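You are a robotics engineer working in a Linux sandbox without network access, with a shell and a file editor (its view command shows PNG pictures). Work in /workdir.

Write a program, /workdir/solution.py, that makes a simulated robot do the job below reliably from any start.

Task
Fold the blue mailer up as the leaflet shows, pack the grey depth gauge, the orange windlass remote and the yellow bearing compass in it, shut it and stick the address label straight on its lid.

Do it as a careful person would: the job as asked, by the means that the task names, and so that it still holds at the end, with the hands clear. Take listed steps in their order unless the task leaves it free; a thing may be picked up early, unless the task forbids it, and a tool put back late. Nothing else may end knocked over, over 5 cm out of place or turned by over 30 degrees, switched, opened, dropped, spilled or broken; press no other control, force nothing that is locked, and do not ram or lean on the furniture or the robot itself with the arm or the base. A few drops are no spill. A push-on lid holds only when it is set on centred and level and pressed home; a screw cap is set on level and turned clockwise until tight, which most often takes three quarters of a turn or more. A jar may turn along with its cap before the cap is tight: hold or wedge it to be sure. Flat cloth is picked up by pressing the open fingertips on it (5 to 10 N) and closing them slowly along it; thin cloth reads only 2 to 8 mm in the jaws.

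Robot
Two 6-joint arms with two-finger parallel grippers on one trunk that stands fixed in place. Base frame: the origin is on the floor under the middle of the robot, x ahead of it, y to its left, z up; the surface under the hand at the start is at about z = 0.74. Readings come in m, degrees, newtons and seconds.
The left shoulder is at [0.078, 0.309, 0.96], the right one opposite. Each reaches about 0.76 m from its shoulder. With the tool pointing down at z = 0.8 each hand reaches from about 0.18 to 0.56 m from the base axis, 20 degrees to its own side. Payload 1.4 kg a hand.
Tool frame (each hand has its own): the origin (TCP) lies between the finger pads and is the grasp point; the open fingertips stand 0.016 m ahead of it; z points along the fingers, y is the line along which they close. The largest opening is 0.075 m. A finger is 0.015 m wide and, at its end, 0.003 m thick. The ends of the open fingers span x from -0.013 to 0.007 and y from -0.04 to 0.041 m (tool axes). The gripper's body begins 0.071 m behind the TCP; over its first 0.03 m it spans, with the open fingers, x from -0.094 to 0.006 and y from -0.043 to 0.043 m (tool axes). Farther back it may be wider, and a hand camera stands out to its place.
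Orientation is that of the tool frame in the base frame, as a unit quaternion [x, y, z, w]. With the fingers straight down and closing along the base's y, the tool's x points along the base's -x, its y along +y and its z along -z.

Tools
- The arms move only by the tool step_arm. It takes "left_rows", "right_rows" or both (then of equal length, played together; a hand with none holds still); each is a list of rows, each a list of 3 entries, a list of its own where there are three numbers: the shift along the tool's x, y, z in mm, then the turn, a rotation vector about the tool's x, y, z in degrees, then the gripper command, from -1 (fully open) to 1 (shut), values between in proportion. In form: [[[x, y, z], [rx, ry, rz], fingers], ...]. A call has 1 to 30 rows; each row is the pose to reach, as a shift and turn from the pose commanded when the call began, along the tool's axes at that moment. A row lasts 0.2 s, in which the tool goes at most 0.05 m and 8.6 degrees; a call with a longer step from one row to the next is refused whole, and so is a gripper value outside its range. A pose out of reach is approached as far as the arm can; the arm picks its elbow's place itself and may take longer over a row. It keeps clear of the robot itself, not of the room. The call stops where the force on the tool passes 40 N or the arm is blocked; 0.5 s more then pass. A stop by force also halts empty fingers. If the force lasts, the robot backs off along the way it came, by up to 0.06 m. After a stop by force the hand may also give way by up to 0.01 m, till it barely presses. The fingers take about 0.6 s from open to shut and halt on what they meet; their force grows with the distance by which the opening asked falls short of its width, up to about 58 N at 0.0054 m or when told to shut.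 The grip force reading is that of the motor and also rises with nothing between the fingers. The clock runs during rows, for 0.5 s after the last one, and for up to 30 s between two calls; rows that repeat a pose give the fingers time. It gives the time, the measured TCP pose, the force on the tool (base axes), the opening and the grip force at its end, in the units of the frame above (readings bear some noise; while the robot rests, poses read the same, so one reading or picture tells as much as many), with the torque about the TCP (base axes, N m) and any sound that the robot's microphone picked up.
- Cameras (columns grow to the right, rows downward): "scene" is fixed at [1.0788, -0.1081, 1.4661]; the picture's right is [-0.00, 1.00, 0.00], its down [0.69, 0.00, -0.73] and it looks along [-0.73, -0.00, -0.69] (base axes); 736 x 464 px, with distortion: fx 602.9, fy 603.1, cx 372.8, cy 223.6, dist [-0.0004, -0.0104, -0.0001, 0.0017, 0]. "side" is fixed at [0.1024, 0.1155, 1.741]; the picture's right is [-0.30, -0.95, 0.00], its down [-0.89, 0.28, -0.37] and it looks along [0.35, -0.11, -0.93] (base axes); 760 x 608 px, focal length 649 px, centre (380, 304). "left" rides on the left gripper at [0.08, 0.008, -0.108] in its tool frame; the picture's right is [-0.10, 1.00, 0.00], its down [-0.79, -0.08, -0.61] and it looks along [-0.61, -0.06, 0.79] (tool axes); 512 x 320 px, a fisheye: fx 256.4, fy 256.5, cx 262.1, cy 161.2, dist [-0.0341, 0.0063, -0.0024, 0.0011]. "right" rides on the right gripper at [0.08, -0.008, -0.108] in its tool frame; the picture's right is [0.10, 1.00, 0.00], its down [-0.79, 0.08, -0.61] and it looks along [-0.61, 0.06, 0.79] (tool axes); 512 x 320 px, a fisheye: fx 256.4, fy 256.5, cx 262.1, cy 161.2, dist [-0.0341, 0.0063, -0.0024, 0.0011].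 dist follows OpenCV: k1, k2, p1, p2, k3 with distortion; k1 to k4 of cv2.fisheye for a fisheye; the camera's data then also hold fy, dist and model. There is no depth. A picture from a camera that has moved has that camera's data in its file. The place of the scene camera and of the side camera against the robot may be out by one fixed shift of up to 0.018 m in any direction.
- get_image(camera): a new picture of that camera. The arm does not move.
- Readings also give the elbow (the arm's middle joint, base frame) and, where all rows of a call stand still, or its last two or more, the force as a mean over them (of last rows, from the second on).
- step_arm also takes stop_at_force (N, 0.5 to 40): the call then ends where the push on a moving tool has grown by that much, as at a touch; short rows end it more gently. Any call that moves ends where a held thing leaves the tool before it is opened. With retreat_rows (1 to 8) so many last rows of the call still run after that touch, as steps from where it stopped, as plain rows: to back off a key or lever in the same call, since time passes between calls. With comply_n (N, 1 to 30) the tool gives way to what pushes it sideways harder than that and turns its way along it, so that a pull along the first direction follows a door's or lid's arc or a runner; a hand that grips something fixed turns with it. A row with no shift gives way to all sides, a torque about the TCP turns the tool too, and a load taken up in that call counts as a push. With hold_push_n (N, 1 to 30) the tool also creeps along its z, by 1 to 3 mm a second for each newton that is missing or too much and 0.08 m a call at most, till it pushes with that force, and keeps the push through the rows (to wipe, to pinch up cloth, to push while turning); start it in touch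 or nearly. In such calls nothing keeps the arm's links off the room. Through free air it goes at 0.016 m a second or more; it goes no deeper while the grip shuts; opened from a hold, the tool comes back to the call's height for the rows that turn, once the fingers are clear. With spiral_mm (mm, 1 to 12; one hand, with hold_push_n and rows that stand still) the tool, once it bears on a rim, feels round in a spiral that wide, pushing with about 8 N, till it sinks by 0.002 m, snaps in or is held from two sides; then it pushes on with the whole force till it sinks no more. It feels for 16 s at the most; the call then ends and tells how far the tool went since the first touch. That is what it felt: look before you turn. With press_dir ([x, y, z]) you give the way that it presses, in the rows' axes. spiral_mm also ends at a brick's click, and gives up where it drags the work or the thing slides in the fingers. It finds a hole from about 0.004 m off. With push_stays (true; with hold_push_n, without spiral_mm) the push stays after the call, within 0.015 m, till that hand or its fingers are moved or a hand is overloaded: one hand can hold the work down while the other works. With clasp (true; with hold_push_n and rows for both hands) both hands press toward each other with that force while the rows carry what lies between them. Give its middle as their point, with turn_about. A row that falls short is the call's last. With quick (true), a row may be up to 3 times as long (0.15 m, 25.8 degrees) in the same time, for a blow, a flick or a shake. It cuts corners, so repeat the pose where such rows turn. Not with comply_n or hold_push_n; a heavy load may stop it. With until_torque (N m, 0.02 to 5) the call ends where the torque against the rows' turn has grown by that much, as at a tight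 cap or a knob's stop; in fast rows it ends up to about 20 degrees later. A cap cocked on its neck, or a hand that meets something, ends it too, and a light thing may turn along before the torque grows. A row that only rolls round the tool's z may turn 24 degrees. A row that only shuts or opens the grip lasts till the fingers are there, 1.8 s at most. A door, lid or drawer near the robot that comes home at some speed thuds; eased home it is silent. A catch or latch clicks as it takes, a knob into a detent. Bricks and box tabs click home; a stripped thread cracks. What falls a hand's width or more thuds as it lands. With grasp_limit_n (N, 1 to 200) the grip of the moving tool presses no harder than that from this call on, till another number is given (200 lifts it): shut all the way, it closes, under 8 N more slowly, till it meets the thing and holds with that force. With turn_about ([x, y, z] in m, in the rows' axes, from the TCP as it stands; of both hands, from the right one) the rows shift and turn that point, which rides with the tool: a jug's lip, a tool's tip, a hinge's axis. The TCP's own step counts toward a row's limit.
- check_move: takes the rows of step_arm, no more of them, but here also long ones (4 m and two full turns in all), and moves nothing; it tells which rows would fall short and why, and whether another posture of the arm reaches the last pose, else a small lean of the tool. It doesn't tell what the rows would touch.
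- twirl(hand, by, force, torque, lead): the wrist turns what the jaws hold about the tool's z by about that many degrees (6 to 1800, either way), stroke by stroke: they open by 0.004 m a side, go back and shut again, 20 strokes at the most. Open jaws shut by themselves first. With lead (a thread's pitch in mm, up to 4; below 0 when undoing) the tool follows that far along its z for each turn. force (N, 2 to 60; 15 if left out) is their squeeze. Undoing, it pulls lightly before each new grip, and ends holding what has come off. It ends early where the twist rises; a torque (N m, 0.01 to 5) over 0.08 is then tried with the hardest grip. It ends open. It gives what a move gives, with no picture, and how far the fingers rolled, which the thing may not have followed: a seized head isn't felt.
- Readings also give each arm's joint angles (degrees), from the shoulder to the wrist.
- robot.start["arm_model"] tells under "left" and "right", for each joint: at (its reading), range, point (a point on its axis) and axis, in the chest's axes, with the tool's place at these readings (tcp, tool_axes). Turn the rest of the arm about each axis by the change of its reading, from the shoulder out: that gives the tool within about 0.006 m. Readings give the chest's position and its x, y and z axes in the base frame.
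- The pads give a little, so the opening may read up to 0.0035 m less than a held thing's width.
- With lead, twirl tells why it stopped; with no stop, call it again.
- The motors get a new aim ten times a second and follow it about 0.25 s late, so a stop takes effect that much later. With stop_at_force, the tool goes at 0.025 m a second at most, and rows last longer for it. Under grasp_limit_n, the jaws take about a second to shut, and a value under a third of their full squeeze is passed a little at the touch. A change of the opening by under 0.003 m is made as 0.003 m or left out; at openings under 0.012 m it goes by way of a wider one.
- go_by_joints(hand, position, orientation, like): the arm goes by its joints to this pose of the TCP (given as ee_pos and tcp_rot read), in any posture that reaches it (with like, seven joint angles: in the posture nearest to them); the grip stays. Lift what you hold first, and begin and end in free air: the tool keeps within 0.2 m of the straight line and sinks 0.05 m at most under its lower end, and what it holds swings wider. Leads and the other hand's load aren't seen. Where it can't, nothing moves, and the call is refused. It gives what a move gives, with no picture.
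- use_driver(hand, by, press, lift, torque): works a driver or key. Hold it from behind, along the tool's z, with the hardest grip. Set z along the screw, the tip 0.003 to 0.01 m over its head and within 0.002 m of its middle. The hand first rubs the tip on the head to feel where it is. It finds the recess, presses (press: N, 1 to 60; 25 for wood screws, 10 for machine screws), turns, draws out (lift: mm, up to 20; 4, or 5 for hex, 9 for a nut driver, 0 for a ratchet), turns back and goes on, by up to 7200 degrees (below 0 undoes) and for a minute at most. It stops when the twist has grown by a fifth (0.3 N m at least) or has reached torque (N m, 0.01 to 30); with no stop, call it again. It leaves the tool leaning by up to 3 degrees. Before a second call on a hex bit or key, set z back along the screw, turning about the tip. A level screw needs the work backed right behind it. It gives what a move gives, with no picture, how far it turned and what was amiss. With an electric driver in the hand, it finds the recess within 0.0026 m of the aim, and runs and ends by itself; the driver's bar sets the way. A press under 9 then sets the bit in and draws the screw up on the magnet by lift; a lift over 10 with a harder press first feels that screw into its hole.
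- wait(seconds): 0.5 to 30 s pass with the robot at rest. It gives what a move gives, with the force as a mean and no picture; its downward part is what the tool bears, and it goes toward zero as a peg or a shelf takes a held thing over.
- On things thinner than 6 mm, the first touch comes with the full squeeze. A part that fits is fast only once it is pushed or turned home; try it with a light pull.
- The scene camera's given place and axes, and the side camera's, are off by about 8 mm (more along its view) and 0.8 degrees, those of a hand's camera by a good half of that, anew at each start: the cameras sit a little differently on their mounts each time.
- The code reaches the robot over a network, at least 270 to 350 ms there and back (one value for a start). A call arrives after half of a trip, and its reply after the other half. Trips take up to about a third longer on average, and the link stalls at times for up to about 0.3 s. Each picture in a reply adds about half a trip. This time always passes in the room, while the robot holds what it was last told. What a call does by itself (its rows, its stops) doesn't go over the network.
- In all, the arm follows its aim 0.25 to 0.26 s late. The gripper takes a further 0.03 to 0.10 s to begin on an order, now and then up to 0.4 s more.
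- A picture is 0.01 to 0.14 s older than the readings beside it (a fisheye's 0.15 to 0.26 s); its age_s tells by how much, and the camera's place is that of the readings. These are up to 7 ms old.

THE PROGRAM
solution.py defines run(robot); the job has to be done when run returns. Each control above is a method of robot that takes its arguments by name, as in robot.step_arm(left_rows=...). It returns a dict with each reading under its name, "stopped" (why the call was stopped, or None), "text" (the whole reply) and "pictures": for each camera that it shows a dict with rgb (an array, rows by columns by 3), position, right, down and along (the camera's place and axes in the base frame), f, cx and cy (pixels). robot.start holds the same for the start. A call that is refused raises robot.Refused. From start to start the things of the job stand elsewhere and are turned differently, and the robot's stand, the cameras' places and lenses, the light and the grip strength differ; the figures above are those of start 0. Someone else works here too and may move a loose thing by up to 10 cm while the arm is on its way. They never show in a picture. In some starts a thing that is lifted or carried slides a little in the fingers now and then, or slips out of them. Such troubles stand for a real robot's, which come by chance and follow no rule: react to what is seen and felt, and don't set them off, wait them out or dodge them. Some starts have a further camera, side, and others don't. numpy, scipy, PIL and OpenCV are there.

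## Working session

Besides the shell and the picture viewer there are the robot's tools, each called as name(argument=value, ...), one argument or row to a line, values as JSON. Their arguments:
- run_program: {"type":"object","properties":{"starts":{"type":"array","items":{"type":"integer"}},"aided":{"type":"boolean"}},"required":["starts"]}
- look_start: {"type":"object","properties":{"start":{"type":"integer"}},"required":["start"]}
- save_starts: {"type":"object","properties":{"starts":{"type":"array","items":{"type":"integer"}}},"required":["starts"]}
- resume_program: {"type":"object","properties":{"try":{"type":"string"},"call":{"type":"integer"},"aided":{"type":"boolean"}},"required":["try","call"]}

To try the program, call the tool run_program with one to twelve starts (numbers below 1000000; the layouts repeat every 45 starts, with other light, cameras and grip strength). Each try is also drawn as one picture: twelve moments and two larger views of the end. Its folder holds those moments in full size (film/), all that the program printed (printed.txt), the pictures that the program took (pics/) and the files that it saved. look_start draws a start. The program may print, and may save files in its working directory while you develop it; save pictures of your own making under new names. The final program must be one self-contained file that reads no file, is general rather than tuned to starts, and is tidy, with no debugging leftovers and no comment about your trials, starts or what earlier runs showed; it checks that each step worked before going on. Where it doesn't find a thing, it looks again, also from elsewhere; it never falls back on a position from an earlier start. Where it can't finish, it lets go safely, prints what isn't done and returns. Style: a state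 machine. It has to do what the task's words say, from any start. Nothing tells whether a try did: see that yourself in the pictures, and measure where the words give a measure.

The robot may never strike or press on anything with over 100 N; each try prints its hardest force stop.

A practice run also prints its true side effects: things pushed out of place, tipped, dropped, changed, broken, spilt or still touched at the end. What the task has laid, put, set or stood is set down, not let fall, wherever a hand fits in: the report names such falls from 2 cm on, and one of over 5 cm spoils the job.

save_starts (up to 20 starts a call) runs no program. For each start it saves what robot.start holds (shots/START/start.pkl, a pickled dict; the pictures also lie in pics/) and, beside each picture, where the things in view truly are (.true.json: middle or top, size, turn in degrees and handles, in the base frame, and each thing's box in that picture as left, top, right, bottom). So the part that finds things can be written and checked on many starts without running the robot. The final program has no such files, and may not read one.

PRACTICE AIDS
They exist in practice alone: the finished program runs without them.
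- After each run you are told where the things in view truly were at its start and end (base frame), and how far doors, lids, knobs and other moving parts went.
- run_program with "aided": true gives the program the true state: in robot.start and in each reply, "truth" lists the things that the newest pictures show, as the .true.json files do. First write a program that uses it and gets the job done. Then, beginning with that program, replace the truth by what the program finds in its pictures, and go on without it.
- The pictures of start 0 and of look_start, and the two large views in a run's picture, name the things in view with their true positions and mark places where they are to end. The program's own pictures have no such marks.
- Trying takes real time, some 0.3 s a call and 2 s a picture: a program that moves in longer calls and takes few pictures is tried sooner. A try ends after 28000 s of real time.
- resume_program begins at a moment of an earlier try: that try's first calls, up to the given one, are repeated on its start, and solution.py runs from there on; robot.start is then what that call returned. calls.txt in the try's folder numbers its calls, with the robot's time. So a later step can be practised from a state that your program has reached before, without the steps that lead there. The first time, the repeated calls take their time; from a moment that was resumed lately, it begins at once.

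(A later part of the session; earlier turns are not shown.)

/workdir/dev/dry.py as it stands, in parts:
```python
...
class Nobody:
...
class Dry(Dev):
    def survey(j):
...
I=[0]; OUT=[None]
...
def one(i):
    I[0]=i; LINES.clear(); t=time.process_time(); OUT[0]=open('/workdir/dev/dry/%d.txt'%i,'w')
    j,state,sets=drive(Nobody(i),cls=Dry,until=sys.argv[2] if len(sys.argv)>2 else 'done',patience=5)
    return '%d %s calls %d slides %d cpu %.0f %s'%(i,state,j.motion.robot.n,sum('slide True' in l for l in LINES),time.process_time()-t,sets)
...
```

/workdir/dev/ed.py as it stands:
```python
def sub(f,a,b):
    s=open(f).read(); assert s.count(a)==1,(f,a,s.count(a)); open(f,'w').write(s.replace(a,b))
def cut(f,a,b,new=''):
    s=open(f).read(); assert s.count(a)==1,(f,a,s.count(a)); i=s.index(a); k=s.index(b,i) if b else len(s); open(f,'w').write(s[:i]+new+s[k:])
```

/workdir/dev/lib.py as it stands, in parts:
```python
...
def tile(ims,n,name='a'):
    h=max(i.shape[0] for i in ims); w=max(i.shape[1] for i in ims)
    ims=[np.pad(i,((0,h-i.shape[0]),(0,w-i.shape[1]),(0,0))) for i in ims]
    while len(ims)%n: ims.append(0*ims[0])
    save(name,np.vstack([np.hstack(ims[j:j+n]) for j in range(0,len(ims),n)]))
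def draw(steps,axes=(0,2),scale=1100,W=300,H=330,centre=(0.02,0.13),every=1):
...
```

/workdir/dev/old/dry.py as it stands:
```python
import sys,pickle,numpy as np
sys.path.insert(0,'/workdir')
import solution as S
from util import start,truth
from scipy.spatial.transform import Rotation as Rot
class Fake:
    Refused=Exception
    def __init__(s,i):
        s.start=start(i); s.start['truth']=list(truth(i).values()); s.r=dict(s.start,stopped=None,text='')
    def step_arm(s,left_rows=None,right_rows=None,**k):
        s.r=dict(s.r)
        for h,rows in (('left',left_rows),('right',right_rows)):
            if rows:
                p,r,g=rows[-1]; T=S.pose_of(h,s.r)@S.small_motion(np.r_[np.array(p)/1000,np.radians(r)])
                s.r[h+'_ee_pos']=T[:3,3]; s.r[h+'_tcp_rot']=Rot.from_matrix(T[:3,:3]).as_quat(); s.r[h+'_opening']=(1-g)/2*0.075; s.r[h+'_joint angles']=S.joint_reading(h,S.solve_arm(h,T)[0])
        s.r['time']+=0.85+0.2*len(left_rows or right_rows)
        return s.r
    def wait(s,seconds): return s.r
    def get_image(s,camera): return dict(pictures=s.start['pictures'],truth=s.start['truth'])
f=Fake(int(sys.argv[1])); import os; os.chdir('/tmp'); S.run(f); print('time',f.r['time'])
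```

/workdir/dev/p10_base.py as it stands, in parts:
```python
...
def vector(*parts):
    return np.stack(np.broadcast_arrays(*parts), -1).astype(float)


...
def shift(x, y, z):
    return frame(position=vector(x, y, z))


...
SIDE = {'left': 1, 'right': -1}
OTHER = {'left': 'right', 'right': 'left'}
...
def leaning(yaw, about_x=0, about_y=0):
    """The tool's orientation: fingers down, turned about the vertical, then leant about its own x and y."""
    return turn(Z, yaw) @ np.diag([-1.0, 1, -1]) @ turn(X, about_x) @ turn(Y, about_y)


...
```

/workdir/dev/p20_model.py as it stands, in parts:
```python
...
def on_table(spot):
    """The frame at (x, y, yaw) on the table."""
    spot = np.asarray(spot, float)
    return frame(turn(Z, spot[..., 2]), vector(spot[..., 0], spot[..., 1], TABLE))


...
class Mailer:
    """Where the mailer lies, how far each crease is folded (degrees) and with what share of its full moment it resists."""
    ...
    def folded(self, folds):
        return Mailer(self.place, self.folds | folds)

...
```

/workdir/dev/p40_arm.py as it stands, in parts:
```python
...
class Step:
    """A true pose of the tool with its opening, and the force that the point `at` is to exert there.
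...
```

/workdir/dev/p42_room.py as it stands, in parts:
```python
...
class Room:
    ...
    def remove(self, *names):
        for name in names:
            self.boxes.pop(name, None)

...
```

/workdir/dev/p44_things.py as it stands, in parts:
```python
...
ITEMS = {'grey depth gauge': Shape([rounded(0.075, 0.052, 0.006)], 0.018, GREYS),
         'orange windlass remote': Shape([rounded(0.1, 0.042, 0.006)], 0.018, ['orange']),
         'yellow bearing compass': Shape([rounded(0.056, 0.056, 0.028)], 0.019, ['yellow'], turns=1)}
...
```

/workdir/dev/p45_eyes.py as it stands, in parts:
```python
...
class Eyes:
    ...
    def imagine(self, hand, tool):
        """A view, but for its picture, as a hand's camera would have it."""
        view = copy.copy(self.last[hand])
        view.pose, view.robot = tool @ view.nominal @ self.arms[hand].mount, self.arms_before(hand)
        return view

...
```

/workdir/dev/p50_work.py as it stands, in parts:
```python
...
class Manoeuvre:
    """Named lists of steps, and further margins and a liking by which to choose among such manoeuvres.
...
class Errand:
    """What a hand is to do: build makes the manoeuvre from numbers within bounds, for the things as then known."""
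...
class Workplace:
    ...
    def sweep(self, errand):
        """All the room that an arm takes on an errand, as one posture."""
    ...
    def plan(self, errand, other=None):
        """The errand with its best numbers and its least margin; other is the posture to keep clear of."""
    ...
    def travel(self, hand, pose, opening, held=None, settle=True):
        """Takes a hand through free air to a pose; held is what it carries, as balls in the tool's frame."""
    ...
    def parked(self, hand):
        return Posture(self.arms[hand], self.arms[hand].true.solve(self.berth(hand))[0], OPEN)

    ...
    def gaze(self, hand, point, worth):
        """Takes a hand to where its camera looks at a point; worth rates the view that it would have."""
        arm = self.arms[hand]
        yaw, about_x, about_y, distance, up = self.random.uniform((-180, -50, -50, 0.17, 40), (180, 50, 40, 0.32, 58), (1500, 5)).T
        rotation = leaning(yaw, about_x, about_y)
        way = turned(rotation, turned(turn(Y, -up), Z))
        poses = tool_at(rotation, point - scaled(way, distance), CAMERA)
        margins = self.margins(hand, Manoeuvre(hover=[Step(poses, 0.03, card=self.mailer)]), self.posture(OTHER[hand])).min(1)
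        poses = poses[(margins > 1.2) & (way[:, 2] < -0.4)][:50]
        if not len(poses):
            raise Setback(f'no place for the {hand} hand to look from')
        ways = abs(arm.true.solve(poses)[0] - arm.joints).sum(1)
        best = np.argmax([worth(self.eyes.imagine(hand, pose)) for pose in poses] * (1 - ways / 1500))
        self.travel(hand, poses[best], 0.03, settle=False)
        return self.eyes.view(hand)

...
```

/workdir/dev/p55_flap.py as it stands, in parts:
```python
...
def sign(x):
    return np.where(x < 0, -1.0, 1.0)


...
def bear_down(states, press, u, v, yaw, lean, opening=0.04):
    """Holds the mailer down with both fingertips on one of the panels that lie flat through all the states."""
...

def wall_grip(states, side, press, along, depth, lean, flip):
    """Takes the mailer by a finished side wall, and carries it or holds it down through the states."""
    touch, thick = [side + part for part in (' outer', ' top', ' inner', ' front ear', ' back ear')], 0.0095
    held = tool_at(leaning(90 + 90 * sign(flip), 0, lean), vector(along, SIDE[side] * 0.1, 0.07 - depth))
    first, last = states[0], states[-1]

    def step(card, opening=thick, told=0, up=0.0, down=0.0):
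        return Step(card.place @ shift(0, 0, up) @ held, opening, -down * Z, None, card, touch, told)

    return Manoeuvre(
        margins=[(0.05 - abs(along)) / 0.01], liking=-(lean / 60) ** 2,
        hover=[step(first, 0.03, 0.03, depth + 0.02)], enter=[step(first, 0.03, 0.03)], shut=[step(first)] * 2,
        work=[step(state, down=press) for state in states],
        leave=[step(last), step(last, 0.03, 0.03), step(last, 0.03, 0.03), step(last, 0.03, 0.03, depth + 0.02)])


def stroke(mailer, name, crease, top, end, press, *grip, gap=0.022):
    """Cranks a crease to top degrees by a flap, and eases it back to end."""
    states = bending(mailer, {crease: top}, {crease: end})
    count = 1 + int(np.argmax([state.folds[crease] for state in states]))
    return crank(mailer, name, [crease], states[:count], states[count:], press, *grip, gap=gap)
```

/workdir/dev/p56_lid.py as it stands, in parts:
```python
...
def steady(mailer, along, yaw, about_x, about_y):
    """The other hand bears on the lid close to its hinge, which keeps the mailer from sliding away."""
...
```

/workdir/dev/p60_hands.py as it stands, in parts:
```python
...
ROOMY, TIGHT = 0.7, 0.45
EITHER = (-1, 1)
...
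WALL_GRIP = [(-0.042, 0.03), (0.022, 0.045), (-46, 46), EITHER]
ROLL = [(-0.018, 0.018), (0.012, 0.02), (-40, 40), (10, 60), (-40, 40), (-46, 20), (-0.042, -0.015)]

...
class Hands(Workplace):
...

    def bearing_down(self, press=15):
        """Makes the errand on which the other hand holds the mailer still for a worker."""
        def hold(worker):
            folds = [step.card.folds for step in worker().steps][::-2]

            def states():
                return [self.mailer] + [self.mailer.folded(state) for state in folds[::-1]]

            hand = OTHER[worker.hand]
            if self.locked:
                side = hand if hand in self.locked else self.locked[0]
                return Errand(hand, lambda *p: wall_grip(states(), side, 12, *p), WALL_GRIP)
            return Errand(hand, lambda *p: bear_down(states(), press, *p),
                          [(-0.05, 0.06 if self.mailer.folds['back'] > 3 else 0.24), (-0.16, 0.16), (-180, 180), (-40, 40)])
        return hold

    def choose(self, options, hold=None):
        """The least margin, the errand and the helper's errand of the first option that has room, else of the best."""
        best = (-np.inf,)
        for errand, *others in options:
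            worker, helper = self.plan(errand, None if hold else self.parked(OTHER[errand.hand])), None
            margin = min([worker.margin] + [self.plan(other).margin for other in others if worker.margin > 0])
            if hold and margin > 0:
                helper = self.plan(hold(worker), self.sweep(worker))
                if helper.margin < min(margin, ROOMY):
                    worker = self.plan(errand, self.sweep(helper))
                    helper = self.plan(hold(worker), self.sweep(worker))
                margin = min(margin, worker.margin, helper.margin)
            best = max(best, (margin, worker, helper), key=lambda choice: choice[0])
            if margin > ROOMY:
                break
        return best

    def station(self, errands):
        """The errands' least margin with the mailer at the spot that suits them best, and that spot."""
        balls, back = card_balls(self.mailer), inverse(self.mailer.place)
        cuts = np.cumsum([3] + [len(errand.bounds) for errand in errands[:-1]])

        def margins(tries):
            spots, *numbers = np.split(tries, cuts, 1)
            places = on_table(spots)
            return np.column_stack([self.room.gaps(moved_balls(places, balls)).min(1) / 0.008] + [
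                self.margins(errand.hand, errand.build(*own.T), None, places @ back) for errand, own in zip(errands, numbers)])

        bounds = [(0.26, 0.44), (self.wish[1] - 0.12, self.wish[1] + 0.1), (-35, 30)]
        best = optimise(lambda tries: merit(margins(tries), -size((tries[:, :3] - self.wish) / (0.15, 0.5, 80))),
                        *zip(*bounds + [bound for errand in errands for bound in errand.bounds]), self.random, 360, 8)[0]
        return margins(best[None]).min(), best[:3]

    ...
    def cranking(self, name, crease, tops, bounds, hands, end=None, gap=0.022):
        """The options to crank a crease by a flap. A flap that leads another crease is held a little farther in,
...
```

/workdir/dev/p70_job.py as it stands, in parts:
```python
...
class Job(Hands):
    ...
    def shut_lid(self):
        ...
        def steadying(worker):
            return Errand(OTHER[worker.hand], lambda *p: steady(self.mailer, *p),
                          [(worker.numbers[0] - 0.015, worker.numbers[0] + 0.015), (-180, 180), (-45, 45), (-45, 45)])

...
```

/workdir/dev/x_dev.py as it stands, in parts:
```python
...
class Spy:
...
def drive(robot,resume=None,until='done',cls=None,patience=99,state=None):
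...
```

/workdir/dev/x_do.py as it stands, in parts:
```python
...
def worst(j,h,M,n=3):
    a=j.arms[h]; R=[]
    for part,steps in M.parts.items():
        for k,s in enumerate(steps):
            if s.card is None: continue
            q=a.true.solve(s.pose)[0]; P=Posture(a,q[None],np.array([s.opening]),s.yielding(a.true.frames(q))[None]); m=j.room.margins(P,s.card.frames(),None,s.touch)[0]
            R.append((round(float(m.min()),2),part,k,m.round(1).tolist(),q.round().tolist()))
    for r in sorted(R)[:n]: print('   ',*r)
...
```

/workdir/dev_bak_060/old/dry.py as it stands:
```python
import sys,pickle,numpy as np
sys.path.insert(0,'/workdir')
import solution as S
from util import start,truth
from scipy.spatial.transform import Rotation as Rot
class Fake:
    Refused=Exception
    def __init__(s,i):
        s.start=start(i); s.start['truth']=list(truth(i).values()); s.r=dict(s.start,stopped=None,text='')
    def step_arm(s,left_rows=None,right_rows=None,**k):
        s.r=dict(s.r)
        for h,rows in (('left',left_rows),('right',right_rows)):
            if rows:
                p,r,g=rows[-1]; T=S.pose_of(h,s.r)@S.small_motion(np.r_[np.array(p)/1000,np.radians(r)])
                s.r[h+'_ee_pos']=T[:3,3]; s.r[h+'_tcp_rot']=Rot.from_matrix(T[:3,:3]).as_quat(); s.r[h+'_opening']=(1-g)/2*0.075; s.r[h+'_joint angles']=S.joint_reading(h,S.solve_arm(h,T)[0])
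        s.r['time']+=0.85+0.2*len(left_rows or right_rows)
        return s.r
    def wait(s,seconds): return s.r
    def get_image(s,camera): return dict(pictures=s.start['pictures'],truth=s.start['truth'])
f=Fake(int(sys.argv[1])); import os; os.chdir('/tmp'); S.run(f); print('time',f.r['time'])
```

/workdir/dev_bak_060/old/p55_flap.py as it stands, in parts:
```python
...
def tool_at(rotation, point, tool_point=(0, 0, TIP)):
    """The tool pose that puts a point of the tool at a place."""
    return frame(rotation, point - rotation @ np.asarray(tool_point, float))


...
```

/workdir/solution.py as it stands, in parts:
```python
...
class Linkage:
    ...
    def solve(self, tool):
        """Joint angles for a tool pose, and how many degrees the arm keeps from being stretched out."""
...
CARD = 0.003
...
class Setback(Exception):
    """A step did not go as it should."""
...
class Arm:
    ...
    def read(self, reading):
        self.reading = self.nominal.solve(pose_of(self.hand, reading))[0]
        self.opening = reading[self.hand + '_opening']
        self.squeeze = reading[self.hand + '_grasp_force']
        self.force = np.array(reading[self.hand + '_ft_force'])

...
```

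```bash
cd /workdir/dev; for e in 26 27 28 29; do echo "--- e$e"; cat e$e.py; done; grep -n "def do_wing" -A22 x_do.py; grep -n "def do_squeeze" -A20 x_do.py
```

```text
--- e26
def run(robot):
    j=begin(robot,Workplace,('032','ears4'))
    try:
        sync(j); K=do_hoist(j); assert true_folds(j).get("back",90)>86
        checkpoint(j,'held')
        build=lambda *p:roll(j.mailer,'left',*p)
        p,s=j.plan('left',build,ROLL,j.posture('right')); print(report(j,'left',build,p,j.posture('right')))
        M=do_roll(j,'left','left',p)
        checkpoint(j,'rolled')
        j.motion.move('right',K['leave'],grasp_limit_n=200,speed=0.01); see(j,['right','left','scene'],0.005,2); say(j,'free')
        checkpoint(j,'free')
    finally: finish(j)
--- e27
def run(robot):
    j=begin(robot,Workplace,('045','leanleft'))
    try:
        h='left'; p=(0.005,0.014,3.965,27.92,-3.068,-28.024,-0.029)
        M=roll(j.mailer,'left',*p)
        c=j.motion.clicks
        watch(j,h,M['seat'],'seat',1,False,speed=0.003,slips=5)
        for st in M['rock']:
            if j.motion.clicks>c: break
            watch(j,h,[st],'rock',1,False,rate=1.5,slips=5)
        assert j.motion.clicks>c
        j.motion.move(h,M['leave'][:1],slips=5); j.mailer=M['leave'][-1].card; see(j,[h,'scene'],0.008,4); say(j,'rolled')
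        checkpoint(j,'rolled')
        P_=j.arms['right'].meant
        j.motion.move('right',[Step(P_,0.002,told=0)]+[Step(P_,0.022)]*2+[Step(backed_off(P_,0.05),0.022)],grasp_limit_n=200,speed=0.01); see(j,['right','left','scene'],0.005,2); say(j,'free')
        checkpoint(j,'free')
    finally: finish(j)
--- e28
def run(robot):
    j=begin(robot,Workplace,('046','free'))
    try:
        P=j.arms['left'].meant
        j.mailer=j.mailer.folded({'back':88.5,'right back ear':87,'left top':82,'left inner':97,'left back ear':90,'left front ear':90})
        j.motion.move('left',[Step(P,0.024),Step(shift(0,0,0.075)@P,0.024)],speed=0.015)
        j.park('right'); see(j,['left','right','scene'],0.004,2)
        target=frame(turn(Z,0),(0.39,0.03,TABLE))
        do_carry(j,'left','left',target); checkpoint(j,'carried')
        build=lambda *p:roll(j.mailer,'right',*p)
        p,s=j.plan('right',build,ROLL); H=do_hold(j,'left','left',j.sweep('right',build(*p)))
        build=lambda *p:roll(j.mailer,'right',*p)
        p,s=j.plan('right',build,ROLL,j.posture('left')); print(report(j,'right',build,p,j.posture('left')))
        M=do_roll(j,'right','right',p)
        j.motion.move('right',M['leave'][1:],speed=0.015)
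        j.motion.move('left',H['leave'],speed=0.015); see(j,['right','left','scene'],0.005,2); say(j,'free')
        checkpoint(j,'walls')
    finally: finish(j)
--- e29
def run(robot):
    j=begin(robot,Workplace,('048','carried'))
    try:
        j.arms['right'].resync()
        for a in j.arms.values(): a.step=None
        build=lambda *p:roll(j.mailer,'right',*p)
        p,s=j.plan('right',build,ROLL); H=do_hold(j,'left','left',j.sweep('right',build(*p)))
        build=lambda *p:roll(j.mailer,'right',*p)
        p,s=j.plan('right',build,ROLL,j.posture('left')); print(report(j,'right',build,p,j.posture('left')))
        M=do_roll(j,'right','right',p)
        j.motion.move('right',M['leave'][1:],speed=0.015)
        j.motion.move('left',H['leave'],speed=0.015); see(j,['right','left','scene'],0.005,2); say(j,'free')
        checkpoint(j,'walls')
    finally: finish(j)
183:def do_squeeze(j,h,name,top,hold=10):
184-    build=lambda *p:squeeze(squeezing(j.mailer,name,top),name,*p)
185-    p,s=j.plan(h,build,squeeze_bounds(name),j.posture(OTHER[h])); print('  squeeze',name,report(j,h,build,p,j.posture(OTHER[h])))
186-    M=arrive(j,h,lambda:build(*p),folds={name:3,'lid':3})
187-    j.motion.move(h,M['enter'],speed=0.012)
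188-    n=1+int(np.argmax([s.card.folds[name] for s in M['fold']]))
189-    watch(j,h,M['fold'][:n],'sq',1,False,speed=0.008,slips=3); j.motion.wait(hold)
190-    j.motion.move(h,M['fold'][n:]+M['leave'],speed=0.012,slips=3); j.mailer=M['leave'][-1].card
191-    see(j,[h,'scene'],0.004,1.5,folds={name:6,'lid':5}); say(j,'squeezed')
192-LEAD=[(-.03,.03),(-15,25),(25,65),(-35,35),(-1,1)]; STEADY=[(-180,180),(-45,45),(-45,45)]
193-def plan_shut(j,h,tuck=108):
194-    o=OTHER[h]; build=lambda *p:lead_tuck(j.mailer,*p,tuck)
195-    p,s=j.plan(h,build,LEAD); print('  lead',report(j,h,build,p))
196-    M=build(*p); sw=j.sweep(h,Manoeuvre(lead=M['tip'][-1:]+M['lead']+M['leave']))
197-    hold=lambda *p:steady(j.mailer,*p,tuck)
198-    ph,s=j.plan(o,hold,[(p[0]-.015,p[0]+.015)]+STEADY,sw); print('  steady',report(j,o,hold,ph,sw))
199-    return build,p,hold,ph
200-def do_shut(j,h,tuck=108):
201-    o=OTHER[h]; build,p,hold,ph=plan_shut(j,h,tuck); a=j.arms[h]
202-    M=arrive(j,h,lambda:build(*p),folds={'tuck':3,'lid':3}); H=hold(*ph); m0=j.mailer
203-    def tell(tag,st): j.eyes.view('scene'); say(j,'%s [%s] lag %s'%(tag,brief({n:st.card.folds[n] for n in('lid','tuck')}).replace('lag',''),(turned(inverse(m0.place),carry(a.pose,(0,0,TIP))-carry(a.meant,(0,0,TIP)))*1000).round(1)),h)
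```

```bash
cd /workdir/dev; for e in 31 32 33 34; do echo "--- e$e"; cat e$e.py; done; cat t14.py; grep -v '^$' ../runs/055*/printed.txt | cut -c1-200 | head -30; ls ../runs | tail -12
```

```text
--- e31
def run(robot):
    j=begin(robot,Workplace,('051',478))
    try:
        n='grey depth gauge'; j.places[n]=j.mailer.place@shift(.004,.051,CARD); j.room.add(n,j.places[n],(*ITEMS[n].half,.018))
        for n in list(ITEMS)[1:]: do_pack(j,n)
        sync(j); checkpoint(j,'packed')
        do_crank(j,'left','left wing',(140,130,120),WING); j.park('left')
        do_crank(j,'right','right wing',(140,130,120),WING); checkpoint(j,'wings1')
        do_squeeze(j,'right','right wing',158); j.park('right')
        do_squeeze(j,'left','left wing',158); checkpoint(j,'wings2')
        do_crank(j,'left','tuck',(110,100,90,80),TUCK,gap=0.014); checkpoint(j,'tuck1')
        do_squeeze(j,'left','tuck',160); checkpoint(j,'tuck2')
        do_shut(j,'left'); checkpoint(j,'shut')
    finally: finish(j)
--- e32
def run(robot):
    j=begin(robot,Workplace,('053','packed'))
    try:
        for h,a in j.arms.items():
            a.step=None; print(h,'before',a.reading-a.aim,a.trim); j.motion.anchor(h); print(' after',a.reading-a.aim)
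        j.park('left'); see(j,['left','right','scene'],.005,2); sync(j)
        H=do_hold(j,'left','left',lid_sweep(j,'right',['right wing']))
        do_crank(j,'right','right wing',(110,100),WING); print([a.trim for a in j.arms.values()])
        do_squeeze(j,'right','right wing',158); j.park('right'); j.motion.move('left',H['leave']); j.park('left'); checkpoint(j,'wings1')
        H=do_hold(j,'right','right',lid_sweep(j,'left',['left wing','tuck']))
        do_crank(j,'left','left wing',(110,100),WING)
        do_squeeze(j,'left','left wing',158); checkpoint(j,'wings2')
        do_crank(j,'left','tuck',(110,100,90,80),TUCK,gap=0.018); checkpoint(j,'tuck1')
        do_squeeze(j,'left','tuck',160); j.motion.move('right',H['leave']); j.park('right'); checkpoint(j,'tuck2')
        do_shut(j,'left'); checkpoint(j,'shut'); print([a.trim for a in j.arms.values()])
    finally: finish(j)
--- e33
def run(robot):
    j=begin(robot,Workplace,('054','tuck2'))
    try:
        j.park('left')
        do_shut2(j,'left','right'); checkpoint(j,'shut'); j.park('right'); j.park('left'); j.motion.wait(20); sync(j); say(j,'end')
    finally: finish(j)
--- e34
def run(robot):
    j=begin(robot,Workplace,('054','tuck2'))
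    try:
        j.park('left')
        do_clamp(j,'left',70); checkpoint(j,'clamped'); do_shut(j,'left'); j.park('left'); j.motion.wait(20); sync(j); say(j,'end'); checkpoint(j,'shut')
    finally: finish(j)
from t11 import *
j=load('051','packed'); j.room.boxes={}
k=int(sys.argv[1])
for x,y,yaw in[(0.398,0.03,1),(0.36,0.0,0),(0.33,0.0,0),(0.36,-0.08,0)][k::2]:
  P=frame(turn(Z,yaw),(x,y,TABLE)); print(x,y,yaw)
  for h,name,F in (('left','left wing',{'left wing':76}),('right','right wing',{'right wing':76}),('left','tuck',{'left wing':88,'right wing':88,'tuck':52})):
    m=j.mailer=Mailer(P,FOLDED|F)
    build=lambda *p:squeeze(squeezing(m,name,160),name,*p)
    p,q=j.plan(h,build,squeeze_bounds(name)); print(' ',h,name,report(j,h,build,p))
    if q<0.5: worst(j,h,build(*p))
  m=j.mailer=Mailer(P,FOLDED|{'left wing':88,'right wing':88,'tuck':92})
  for h in SIDE:
    build=lambda *p:shut(m,*p); p,q=j.plan(h,build,SHUT); print('  shut',h,report(j,h,build,p))
    if q<0.5: worst(j,h,build(*p))
  ridge [-0.025 52.    -0.654] [ 0.7  2.  -0.4  2.   2.   2. ]
  look ['right', 'scene'] q 0.75 [0.4   0.031] right wing 90/92
679 ridge r tip [ -49.3 -130.9    7.2] op 49.8 sq 0 F [ 1.  0. -0.] | RfrontE=90 Router=90 Rinner=97 Rtop=82 RbackE=90 front=90 Rwing=92 back=89 tuck=70 | [0.41, 0.032, 0.741] 1.0 0
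  shut [ 0.012  0.051 32.22  16.498 -9.759 -0.294] [2.8 2.  1.5 2.  2.  0.9 1.5]
  look ['left', 'scene'] q 0.78 [0.399 0.032] right inner 96/97 lid 4/1 right top 84/82 left wing 95/94 right wing 90/92
686 tip [lid=10 tuck=71] lag 1.5 boost 1.00 l tip [ 28.9   1.8 147.9] op 74.5 sq 0 F [ 2. -2. -0.] | tuck=70 RfrontE=90 lid=5 Router=90 Rinner=97 Rtop=82 Lwing=94 Rwing=92 back=91 Ltop=75 |
688 tip [lid=20 tuck=71] lag 3.2 boost 1.19 l tip [  9.4   0.9 145.9] op 74.9 sq 1 F [ 2. -1.  2.] | tuck=70 RfrontE=90 lid=11 Router=90 Rinner=97 Rtop=82 Lwing=94 Rwing=92 Ltop=75 back=91 |
690 tip [lid=30 tuck=71] lag 6.2 boost 1.26 l tip [ -9.2  -0.4 140.7] op 74.9 sq 1 F [2. 1. 0.] | tuck=70 RfrontE=90 lid=16 Router=90 Rinner=97 Rtop=82 Lwing=93 Rwing=92 Ltop=75 back=91 |
692 tip [lid=40 tuck=71] lag 3.9 boost 0.99 l tip [-21.9   2.5 117.5] op 74.9 sq 2 F [ 2. -0.  1.] | tuck=70 RfrontE=90 lid=25 Router=90 Rinner=97 Rtop=82 Lwing=93 Rwing=92 front=90 Ltop=75 |
694 tip [lid=48 tuck=71] lag 6.9 boost 1.16 l tip [-19.4   3.1 111.1] op 74.9 sq 2 F [ 2. -1.  1.] | lid=23 RfrontE=90 tuck=70 Router=90 Rinner=97 Rtop=82 Lwing=93 Rwing=92 front=90 Ltop=75 |
694 tip r tip [ -49.7 -130.9    6.9] op 49.8 sq 0 F [-1. -1.  1.] | lid=23 RfrontE=90 tuck=70 Router=90 Rinner=97 Rtop=82 Lwing=93 Rwing=92 front=90 Ltop=75 | [0.392, 0.032, 0.741] 1.0 0
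696 lead [lid=53 tuck=108] lag 10.1 boost 1.06 l tip [-10.9   4.4 107.2] op 65.0 sq 1 F [-0.  0.  2.] | lid=19 RfrontE=90 Router=90 Rinner=97 tuck=74 Rtop=82 Lwing=93 Rwing=92 back=91 Ltop=75 |
698 lead [lid=58 tuck=110] lag 14.0 boost 0.95 l tip [ -8.    4.2 106.6] op 58.1 sq 1 F [-0. -1.  2.] | lid=19 RfrontE=90 Router=90 Rinner=97 tuck=75 Rtop=82 Lwing=93 Rwing=92 back=91 Ltop=75 |
700 lead [lid=64 tuck=110] lag 18.6 boost 0.97 l tip [ -7.5   3.5 105.5] op 55.9 sq 5 F [ 1. -1.  4.] | lid=19 RfrontE=90 Router=90 Rinner=97 tuck=77 Rtop=82 Lwing=93 back=91 Rwing=92 Ltop=75 |
702 lead [lid=69 tuck=106] lag 24.0 boost 0.80 l tip [ -5.7   3.7 103.2] op 55.9 sq 5 F [-0. -0.  5.] | lid=19 RfrontE=90 Router=90 Rinner=97 tuck=82 Rtop=82 Lwing=93 back=91 Rwing=92 Ltop=75 |
702 lead r tip [ -49.6 -130.9    6.9] op 49.8 sq 0 F [-1.  1.  1.] | lid=19 RfrontE=90 Router=90 Rinner=97 tuck=82 Rtop=82 Lwing=93 back=91 Rwing=92 Ltop=75 | [0.387, 0.032, 0.741] 2.0 0
704 press [lid=70 tuck=71] lag 17.4 boost 1.43 l tip [-22.3   0.5  95.8] op 74.9 sq 1 F [ 3. -0.  4.] | lid=23 RfrontE=90 Router=90 Rinner=97 tuck=83 Rtop=82 Lwing=93 back=91 Rwing=92 front=90 |
706 press [lid=80 tuck=71] lag 27.8 boost 2.01 l tip [-19.6   1.6 100.9] op 74.9 sq 1 F [0. 1. 8.] | lid=15 RfrontE=90 Router=90 Rinner=97 tuck=83 Rtop=82 Lwing=93 back=91 Rwing=92 Ltop=75 |
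708 press [lid=90 tuck=71] lag 40.2 boost 2.20 l tip [-13.2   1.4 107.1] op 74.9 sq 0 F [-0.  2. 12.] | lid=6 RfrontE=90 Router=90 Rinner=97 tuck=83 Rtop=82 Lwing=93 Rwing=92 back=91 Ltop=75 |
710 press [lid=90 tuck=71] lag 36.7 boost 1.35 l tip [-15.3   1.3 104.1] op 74.9 sq 0 F [-1.  1. 24.] | lid=6 RfrontE=90 Router=90 Rinner=97 tuck=83 Rtop=82 Lwing=93 Rwing=92 back=91 Ltop=75 |
710 press r tip [ -49.5 -131.     6.8] op 49.8 sq 0 F [-0.  1.  1.] | lid=6 RfrontE=90 Router=90 Rinner=97 tuck=83 Rtop=82 Lwing=93 Rwing=92 back=91 Ltop=75 | [0.382, 0.031, 0.742] 2.0 0
713 leave [lid=90 tuck=71] lag 41.5 boost 1.00 l tip [-12.1   1.7 107.9] op 74.9 sq 0 F [-0.  1. 11.] | lid=7 RfrontE=90 Router=90 Rinner=97 tuck=83 Rtop=82 Lwing=93 Rwing=92 back=91 Ltop=75 |
715 leave [lid=90 tuck=71] lag 16.3 boost 1.00 l tip [-27.8   4.1 117.4] op 74.9 sq 1 F [-0.  0.  1.] | lid=8 Router=90 RfrontE=90 Rinner=97 tuck=73 Rtop=82 Lwing=93 Rwing=92 back=91 Ltop=75 |
  look ['left', 'scene'] q 0.41 [0.357 0.033] right wing 90/92 lid 86/8 right top 84/82 tuck 71/73 right inner 96/97 left wing 95/93 back 88/91
719 shut  | Rwing=92 lid=8 Rtop=82 tuck=73 Router=90 Rinner=97 Lwing=93 back=91 Ltop=75 front=90 | [0.367, 0.036, 0.741] 2.0 0
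CHECKPOINT shut 719 t 1516.3
723 end  | Lwing=93 Ltop=75 Louter=90 LfrontE=90 Linner=104 LbackE=90 tuck=64 Rwing=92 | [0.366, 0.037, 0.741] 2.0 0
049_start14
050_start14
051_start14
052_start14
053_start14
054_start14
055_start14
056_start14
057_start14
058_start14
059_start14
060_start14
```

```bash
cd /workdir/dev; export OMP_NUM_THREADS=1 OPENBLAS_NUM_THREADS=1; cat > t36.py <<'EOF'
import sys; sys.argv=['dry.py','[14]','x','x']
from dry import *
OUT[0]=sys.stdout; I[0]=14
r=Spy(Nobody(14)); j=Dry(r); r.job=j; j.survey(); j.wish=vector(.37,0,0)
for n in ITEMS: j.room.remove(n)
j.mailer=Mailer(on_table((.37,0,0)),j.mailer.folds|{'right wing':92})
for name,hand in (('left wing','left'),):
    w=j.plan(j.cranking(name,name,(110,),[(0.15, 0.235), (0.015, 0.048), (-100, 100), EITHER],[hand],gap=0.018)[0][0]); print(w.margin,w.numbers)
    h=j.plan(j.bearing_down()(w)); print(h.margin,h.numbers); worst(j,h.hand,h())
    sw=j.sweep(w); h=j.plan(j.bearing_down()(w),sw); print(h.margin,h.numbers); worst(j,h.hand,h(),other=sw)
    tile(draw(h().steps,every=2)+draw(h().steps,(1,2),every=2),4)
EOF
python3 t36.py; grep -n "def do_hold" -A12 x_do.py; grep -n -i "hold" ../runs/054*/printed.txt | cut -c1-200
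```

```text
1.621895716831003 [  0.203   0.042 -37.167  -0.295]
0.02655273153722077 [ -0.005   0.045 -46.     -0.647]
    0.03 leave 0 [3.1, 1.8, 2.0, 1.9, 2.7, 0.0] [44.0, 22.0, 53.0, -22.0, -30.0, 34.0]
    0.03 shut 0 [3.1, 1.8, 2.0, 1.9, 2.7, 0.0] [44.0, 22.0, 53.0, -22.0, -30.0, 34.0]
    0.03 shut 1 [3.1, 1.8, 2.0, 1.9, 2.7, 0.0] [44.0, 22.0, 53.0, -22.0, -30.0, 34.0]
-0.5462815972414643 [ -0.029   0.024 -14.384  -0.95 ]
    -0.55 enter 0 [5.6, 3.2, 0.6, 1.9, 7.3, -0.5] [36.0, 24.0, 27.0, 27.0, -8.0, 35.0]
    -0.55 leave 0 [5.6, 3.2, 0.6, 1.9, 7.3, -0.5] [36.0, 24.0, 27.0, 27.0, -8.0, 35.0]
    -0.55 leave 1 [5.6, 3.2, 0.6, 1.9, 7.3, -0.5] [36.0, 24.0, 27.0, 27.0, -8.0, 35.0]
117:def do_hold(j,h,side,other):
118-    build=lambda *p:wall_grip(j.mailer,[j.mailer.place],side,*p)
119-    p,s=j.plan(h,build,WALL_GRIP,other); print('  hold',report(j,h,build,p,other))
120-    M=arrive(j,h,lambda:build(*p))
121-    j.motion.move(h,M['enter'],speed=0.012); j.motion.move(h,M['shut'],grasp_limit_n=25); j.motion.move(h,M['stay'])
122-    return M
123-def worst(j,h,M,n=3):
124-    a=j.arms[h]; R=[]
125-    for part,steps in M.parts.items():
126-        for k,s in enumerate(steps):
127-            if s.card is None: continue
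128-            q=a.true.solve(s.pose)[0]; P=Posture(a,q[None],np.array([s.opening]),s.yielding(a.true.frames(q))[None]); m=j.room.margins(P,s.card.frames(),None,s.touch)[0]
129-            R.append((round(float(m.min()),2),part,k,m.round(1).tolist(),q.round().tolist()))
6:  hold [ -0.034   0.022 -17.426  -0.75 ] [5.1 2.  2.  2.  2.  1.5 1.6]
23:  hold [ -0.012   0.03  -46.     -0.433] [3.9 0.6 2.  2.  2.  0.6 3.8]
```

```bash
cd /workdir/dev; export OMP_NUM_THREADS=1 OPENBLAS_NUM_THREADS=1; python3 - <<'EOF'
from ed import *
cut('p55_flap.py','def wall_grip(','def stroke(','''def wall_grip(states, side, press, along, depth, lean, flip):
    """Takes the mailer by a finished wall, and carries it or holds it down through the states."""
    first, last = states[0], states[-1]
    if side == 'front':
        touch, thick, yaw, spot = [side], CARD, 0, vector(-0.0625, along, 0.07 - depth)
    else:
        touch = [side + part for part in (' outer', ' top', ' inner', ' front ear', ' back ear')]
        thick, yaw, spot = 0.0095, 90, vector(along, SIDE[side] * 0.1, 0.07 - depth)
    held = tool_at(leaning(yaw + 90 * sign(flip), 0, lean), spot)

    def step(card, opening=thick, told=0, up=0.0, down=0.0):
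        return Step(card.place @ shift(0, 0, up) @ held, opening, -down * Z, None, card, touch, told)

    return Manoeuvre(
        liking=-(lean / 60) ** 2,
        hover=[step(first, 0.03, 0.03, depth + 0.02)], enter=[step(first, 0.03, 0.03)], shut=[step(first)] * 2,
        work=[step(state, down=press) for state in states],
        leave=[step(last), step(last, 0.03, 0.03), step(last, 0.03, 0.03), step(last, 0.03, 0.03, depth + 0.02)])


''')
cut('p60_hands.py','    def bearing_down(','    def station(','''    def bearing_down(self, press=15):
        """Makes the errands on which the other hand could hold the mailer still for a worker."""
        def hold(worker):
            folds = [step.card.folds for step in worker().steps][::-2]

            def states():
                return [self.mailer] + [self.mailer.folded(state) for state in folds[::-1]]

            hand = OTHER[worker.hand]
            if not self.locked:
                return [Errand(hand, lambda *p: bear_down(states(), press, *p),
                               [(-0.05, 0.06 if self.mailer.folds['back'] > 3 else 0.24), (-0.16, 0.16), (-180, 180), (-40, 40)])]
            side = hand if hand in self.locked else self.locked[0]
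            return [Errand(hand, lambda *p: wall_grip(states(), side, 12, *p), WALL_GRIP),
                    Errand(hand, lambda *p: wall_grip(states(), 'front', 10, *p), FRONT_GRIP)][:len(self.locked)]
        return hold

    def roomiest(self, errands, other):
        """The plan for the first of the errands that has room, else the best one."""
        plans = []
        for errand in errands:
            plans.append(self.plan(errand, other))
            if plans[-1].margin > ROOMY:
                break
        return max(plans, key=lambda plan: plan.margin)

    def choose(self, options, hold=None):
        """The least margin, the errand and the helper's errand of the first option that has room, else of the best."""
        best = (-np.inf,)
        for errand, *others in options:
            worker, helper = self.plan(errand, None if hold else self.parked(OTHER[errand.hand])), None
            margin = min([worker.margin] + [self.plan(other).margin for other in others if worker.margin > 0])
            if hold and margin > 0:
                helper = self.roomiest(hold(worker), self.sweep(worker))
                if helper.margin < min(margin, ROOMY):
                    worker = self.plan(errand, self.sweep(helper))
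                    helper = self.roomiest(hold(worker), self.sweep(worker))
                margin = min(margin, worker.margin, helper.margin)
            best = max(best, (margin, worker, helper), key=lambda choice: choice[0])
            if margin > ROOMY:
                break
        return best

''')
sub('p60_hands.py',"ROLL = [","FRONT_GRIP = [(-0.08, 0.08), (0.022, 0.04), (-46, 46), EITHER]\nROLL = [")
sub('p70_job.py','''            return Errand(OTHER[worker.hand], lambda *p: steady(self.mailer, *p),
                          [(worker.numbers[0] - 0.015, worker.numbers[0] + 0.015), (-180, 180), (-45, 45), (-45, 45)])''','''            return [Errand(OTHER[worker.hand], lambda *p: steady(self.mailer, *p),
                           [(worker.numbers[0] - 0.015, worker.numbers[0] + 0.015), (-180, 180), (-45, 45), (-45, 45)])]''')
EOF
timeout 400 python3 dry.py "[14,19]" done x; sed -n '/lid flaps/,$p' dry/14.txt | cut -c1-220; cut -c1-200 dry/19.txt | head -40
```

```text
14 done calls 151 slides 1 cpu 66 []
19 lay the label calls 138 slides 1 cpu 59 ['138 lay the label: no place for the left hand to look from', '138 lay the label: no place for the left hand to look from', '138 lay the label: no place for the left hand to look from', '138 lay the label: no place for the left hand to look from']
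# 41 fold the lid flaps t0 cpu13 | 
  choose 0.9 r [0.212, 0.036, 36.45, 0.782]  help 0.9 [0.06, 0.02, -32.83, -0.3] 4s
# 54 fold the lid flaps t0 cpu17 | 
  choose 0.9 r [0.208, 0.042, 21.395, 0.0, -1.0]  help 0.9 [-0.04, 0.03, -10.47, -0.19] 2s
# 67 fold the lid flaps t0 cpu20 | 
  choose 0.9 l [0.201, 0.042, -35.304, -0.604]  help 0.9 [-0.06, 0.02, -34.99, 1.0] 4s
# 82 fold the lid flaps t0 cpu24 | 
  choose 1.0 l [0.191, 0.04, -41.797, 5.753, 0.827]  help 1.8 [-0.03, 0.02, 0.0, 0.19] 4s
# 95 fold the lid flaps t0 cpu28 | 
  choose 0.9 r [-0.071, 0.032, -68.211, -0.783]  help 0.9 [-0.02, 0.02, -14.26, -1.0] 30s
# 110 fold the lid flaps t0 cpu58 | 
# 110 shut the lid t0 cpu58 | 
  choose 0.6 r [-0.0, 12.931, 37.259, -9.925, 0.804] [1.5 1.5 2.  1.6 2.  1.8] help 1.0 [-0.0, 72.49, -13.33, 22.89] 6s
# 133 shut the lid t0 cpu64 | 
# 133 peel the label t0 cpu64 | 
  choose 0.6 r [-0.021, -9.119, 13.562, 1.0, -0.02, 33.619] [0.6 1.2 2.  1.3 2.  1.2 1.9 1.9] 1s
# 139 lay the label t0 cpu65 | 
# 144 press the label t0 cpu65 | 
  choose 1.9 r [-0.747, 0.001]  0s
# 150 clear away t0 cpu66 | 
# 0 survey t0 cpu0 | 
# 0 lock the second wall t0 cpu0 | 
# 0 fetch an item t0 cpu0 | 
  choose 0.9 l [-0.001, -19.563, -1.0, -0.821, 0.01]  0s
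  choose 0.7 l [0.015, -24.895, -0.915, -1.415, 1.064, -9.708, 16.683]  1s
# 7 lay the item t0 cpu1 | 
# 12 fetch an item t0 cpu3 | 
  choose 0.9 l [-0.01, -8.117, 0.441, 0.278, 0.029]  0s
  choose 0.9 l [0.016, -22.433, -0.389, -10.331, -0.008, -1.227, 163.638]  1s
# 18 lay the item t0 cpu5 | 
# 23 fetch an item t0 cpu5 | 
  choose 0.9 l [0.0, -28.533, 0.618, 82.02, -0.003]  0s
  choose 0.7 l [0.0, -26.329, 0.547, 168.861, 0.674, 7.761, -92.184]  1s
# 29 lay the item t0 cpu7 | 
# 34 fetch an item t0 cpu8 | 
# 34 fold the lid flaps t0 cpu8 | 
  choose 0.9 r [0.19, 0.043, 43.981, 1.0]  help 0.9 [0.06, 0.02, -33.49, -0.3] 4s
# 47 fold the lid flaps t0 cpu12 | 
  choose 1.2 r [0.194, 0.042, 34.698, 0.0, -0.315]  help 1.2 [-0.04, 0.02, -10.88, -0.4] 2s
# 60 fold the lid flaps t0 cpu14 | 
  choose 0.9 l [0.201, 0.042, -36.8, -1.0]  help 0.9 [-0.06, 0.02, -30.8, 0.29] 4s
# 75 fold the lid flaps t0 cpu19 | 
  choose 0.9 l [0.19, 0.041, -40.058, 10.945, 0.832]  help 1.9 [-0.04, 0.03, 0.01, 0.21] 4s
# 88 fold the lid flaps t0 cpu23 | 
  choose 0.9 l [0.071, 0.034, 39.766, -0.288]  help 0.9 [-0.05, 0.02, -42.32, 0.97] 17s
# 102 fold the lid flaps t0 cpu40 | 
# 102 shut the lid t0 cpu40 | 
  choose 0.4 l [0.003, 19.69, 38.45, -19.303, -0.588] [0.9 1.5 2.  1.6 2.  1.8] help 1.0 [-0.01, -87.67, 18.22, 12.66] 7s
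  station 0.8 (0.379 -0.045 -17) l 3s
  choose 0.7 l [-0.013, 0.022, -46.0, -0.523]  2s
  slide True (0.379 -0.045 -17) -> (0.379 -0.045 -17)
  choose 0.7 r [-0.001, 12.44, 45.511, -8.753, 0.731]  help 0.9 [0.01, 84.77, -0.66, 18.44] 6s
# 131 shut the lid t0 cpu57 | 
# 131 peel the label t0 cpu57 | 
  choose 0.7 r [0.009, -16.514, 40.0, 0.335, -0.452, 32.897]  1s
# 137 lay the label t0 cpu58 | 
  SETBACK 138 no place for the left hand to look from lay_label/behold/gaze
  SETBACK 138 no place for the left hand to look from recover/behold/gaze
  SETBACK 138 no place for the left hand to look from recover/behold/gaze
  SETBACK 138 no place for the left hand to look from recover/behold/gaze
```

```bash
cd /workdir/dev; export OMP_NUM_THREADS=1 OPENBLAS_NUM_THREADS=1; mkdir -p old2; mv e[1-3][0-9].py t[0-9].py t[12][0-9].py t3[0-5].py x_do.py old2/; python3 - <<'EOF'
from ed import *
sub('p50_work.py','''        """Takes a hand to where its camera looks at a point; worth rates the view that it would have."""
        arm = self.arms[hand]
        yaw, about_x, about_y, distance, up = self.random.uniform((-180, -50, -50, 0.17, 40), (180, 50, 40, 0.32, 58), (1500, 5)).T''','''        """A view from where a hand's camera looks at a point, if there is room; worth rates the views that it could have."""
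        arm = self.arms[hand]
        yaw, about_x, about_y, distance, up = self.random.uniform((-180, -50, -50, 0.17, 36), (180, 50, 40, 0.34, 58), (2000, 5)).T''')
sub('p50_work.py','''        if not len(poses):
            raise Setback(f'no place for the {hand} hand to look from')
        ways = abs(arm.true.solve(poses)[0] - arm.joints).sum(1)
        best = np.argmax([worth(self.eyes.imagine(hand, pose)) for pose in poses] * (1 - ways / 1500))
        self.travel(hand, poses[best], 0.03, settle=False)
''','''        if len(poses):
            ways = abs(arm.true.solve(poses)[0] - arm.joints).sum(1)
            best = np.argmax([worth(self.eyes.imagine(hand, pose)) for pose in poses] * (1 - ways / 1500))
            self.travel(hand, poses[best], 0.03, settle=False)
''')
EOF
cat > e40.py <<'EOF'


def run(robot): drive(robot,patience=4)
EOF
cat mk.sh; ./mk.sh x_dev.py e40.py; python3 -c "import ast;ast.parse(open('../solution.py').read())"; (timeout 2400 python3 dry.py "range(45)" > dry_all.txt 2>&1 &)
```

```text
#!/bin/bash
cd /workdir/dev; cat p[0-9][0-9]_*.py "$@" > ../solution.py; python3 -m py_compile ../solution.py; date
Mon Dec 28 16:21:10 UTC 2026
```

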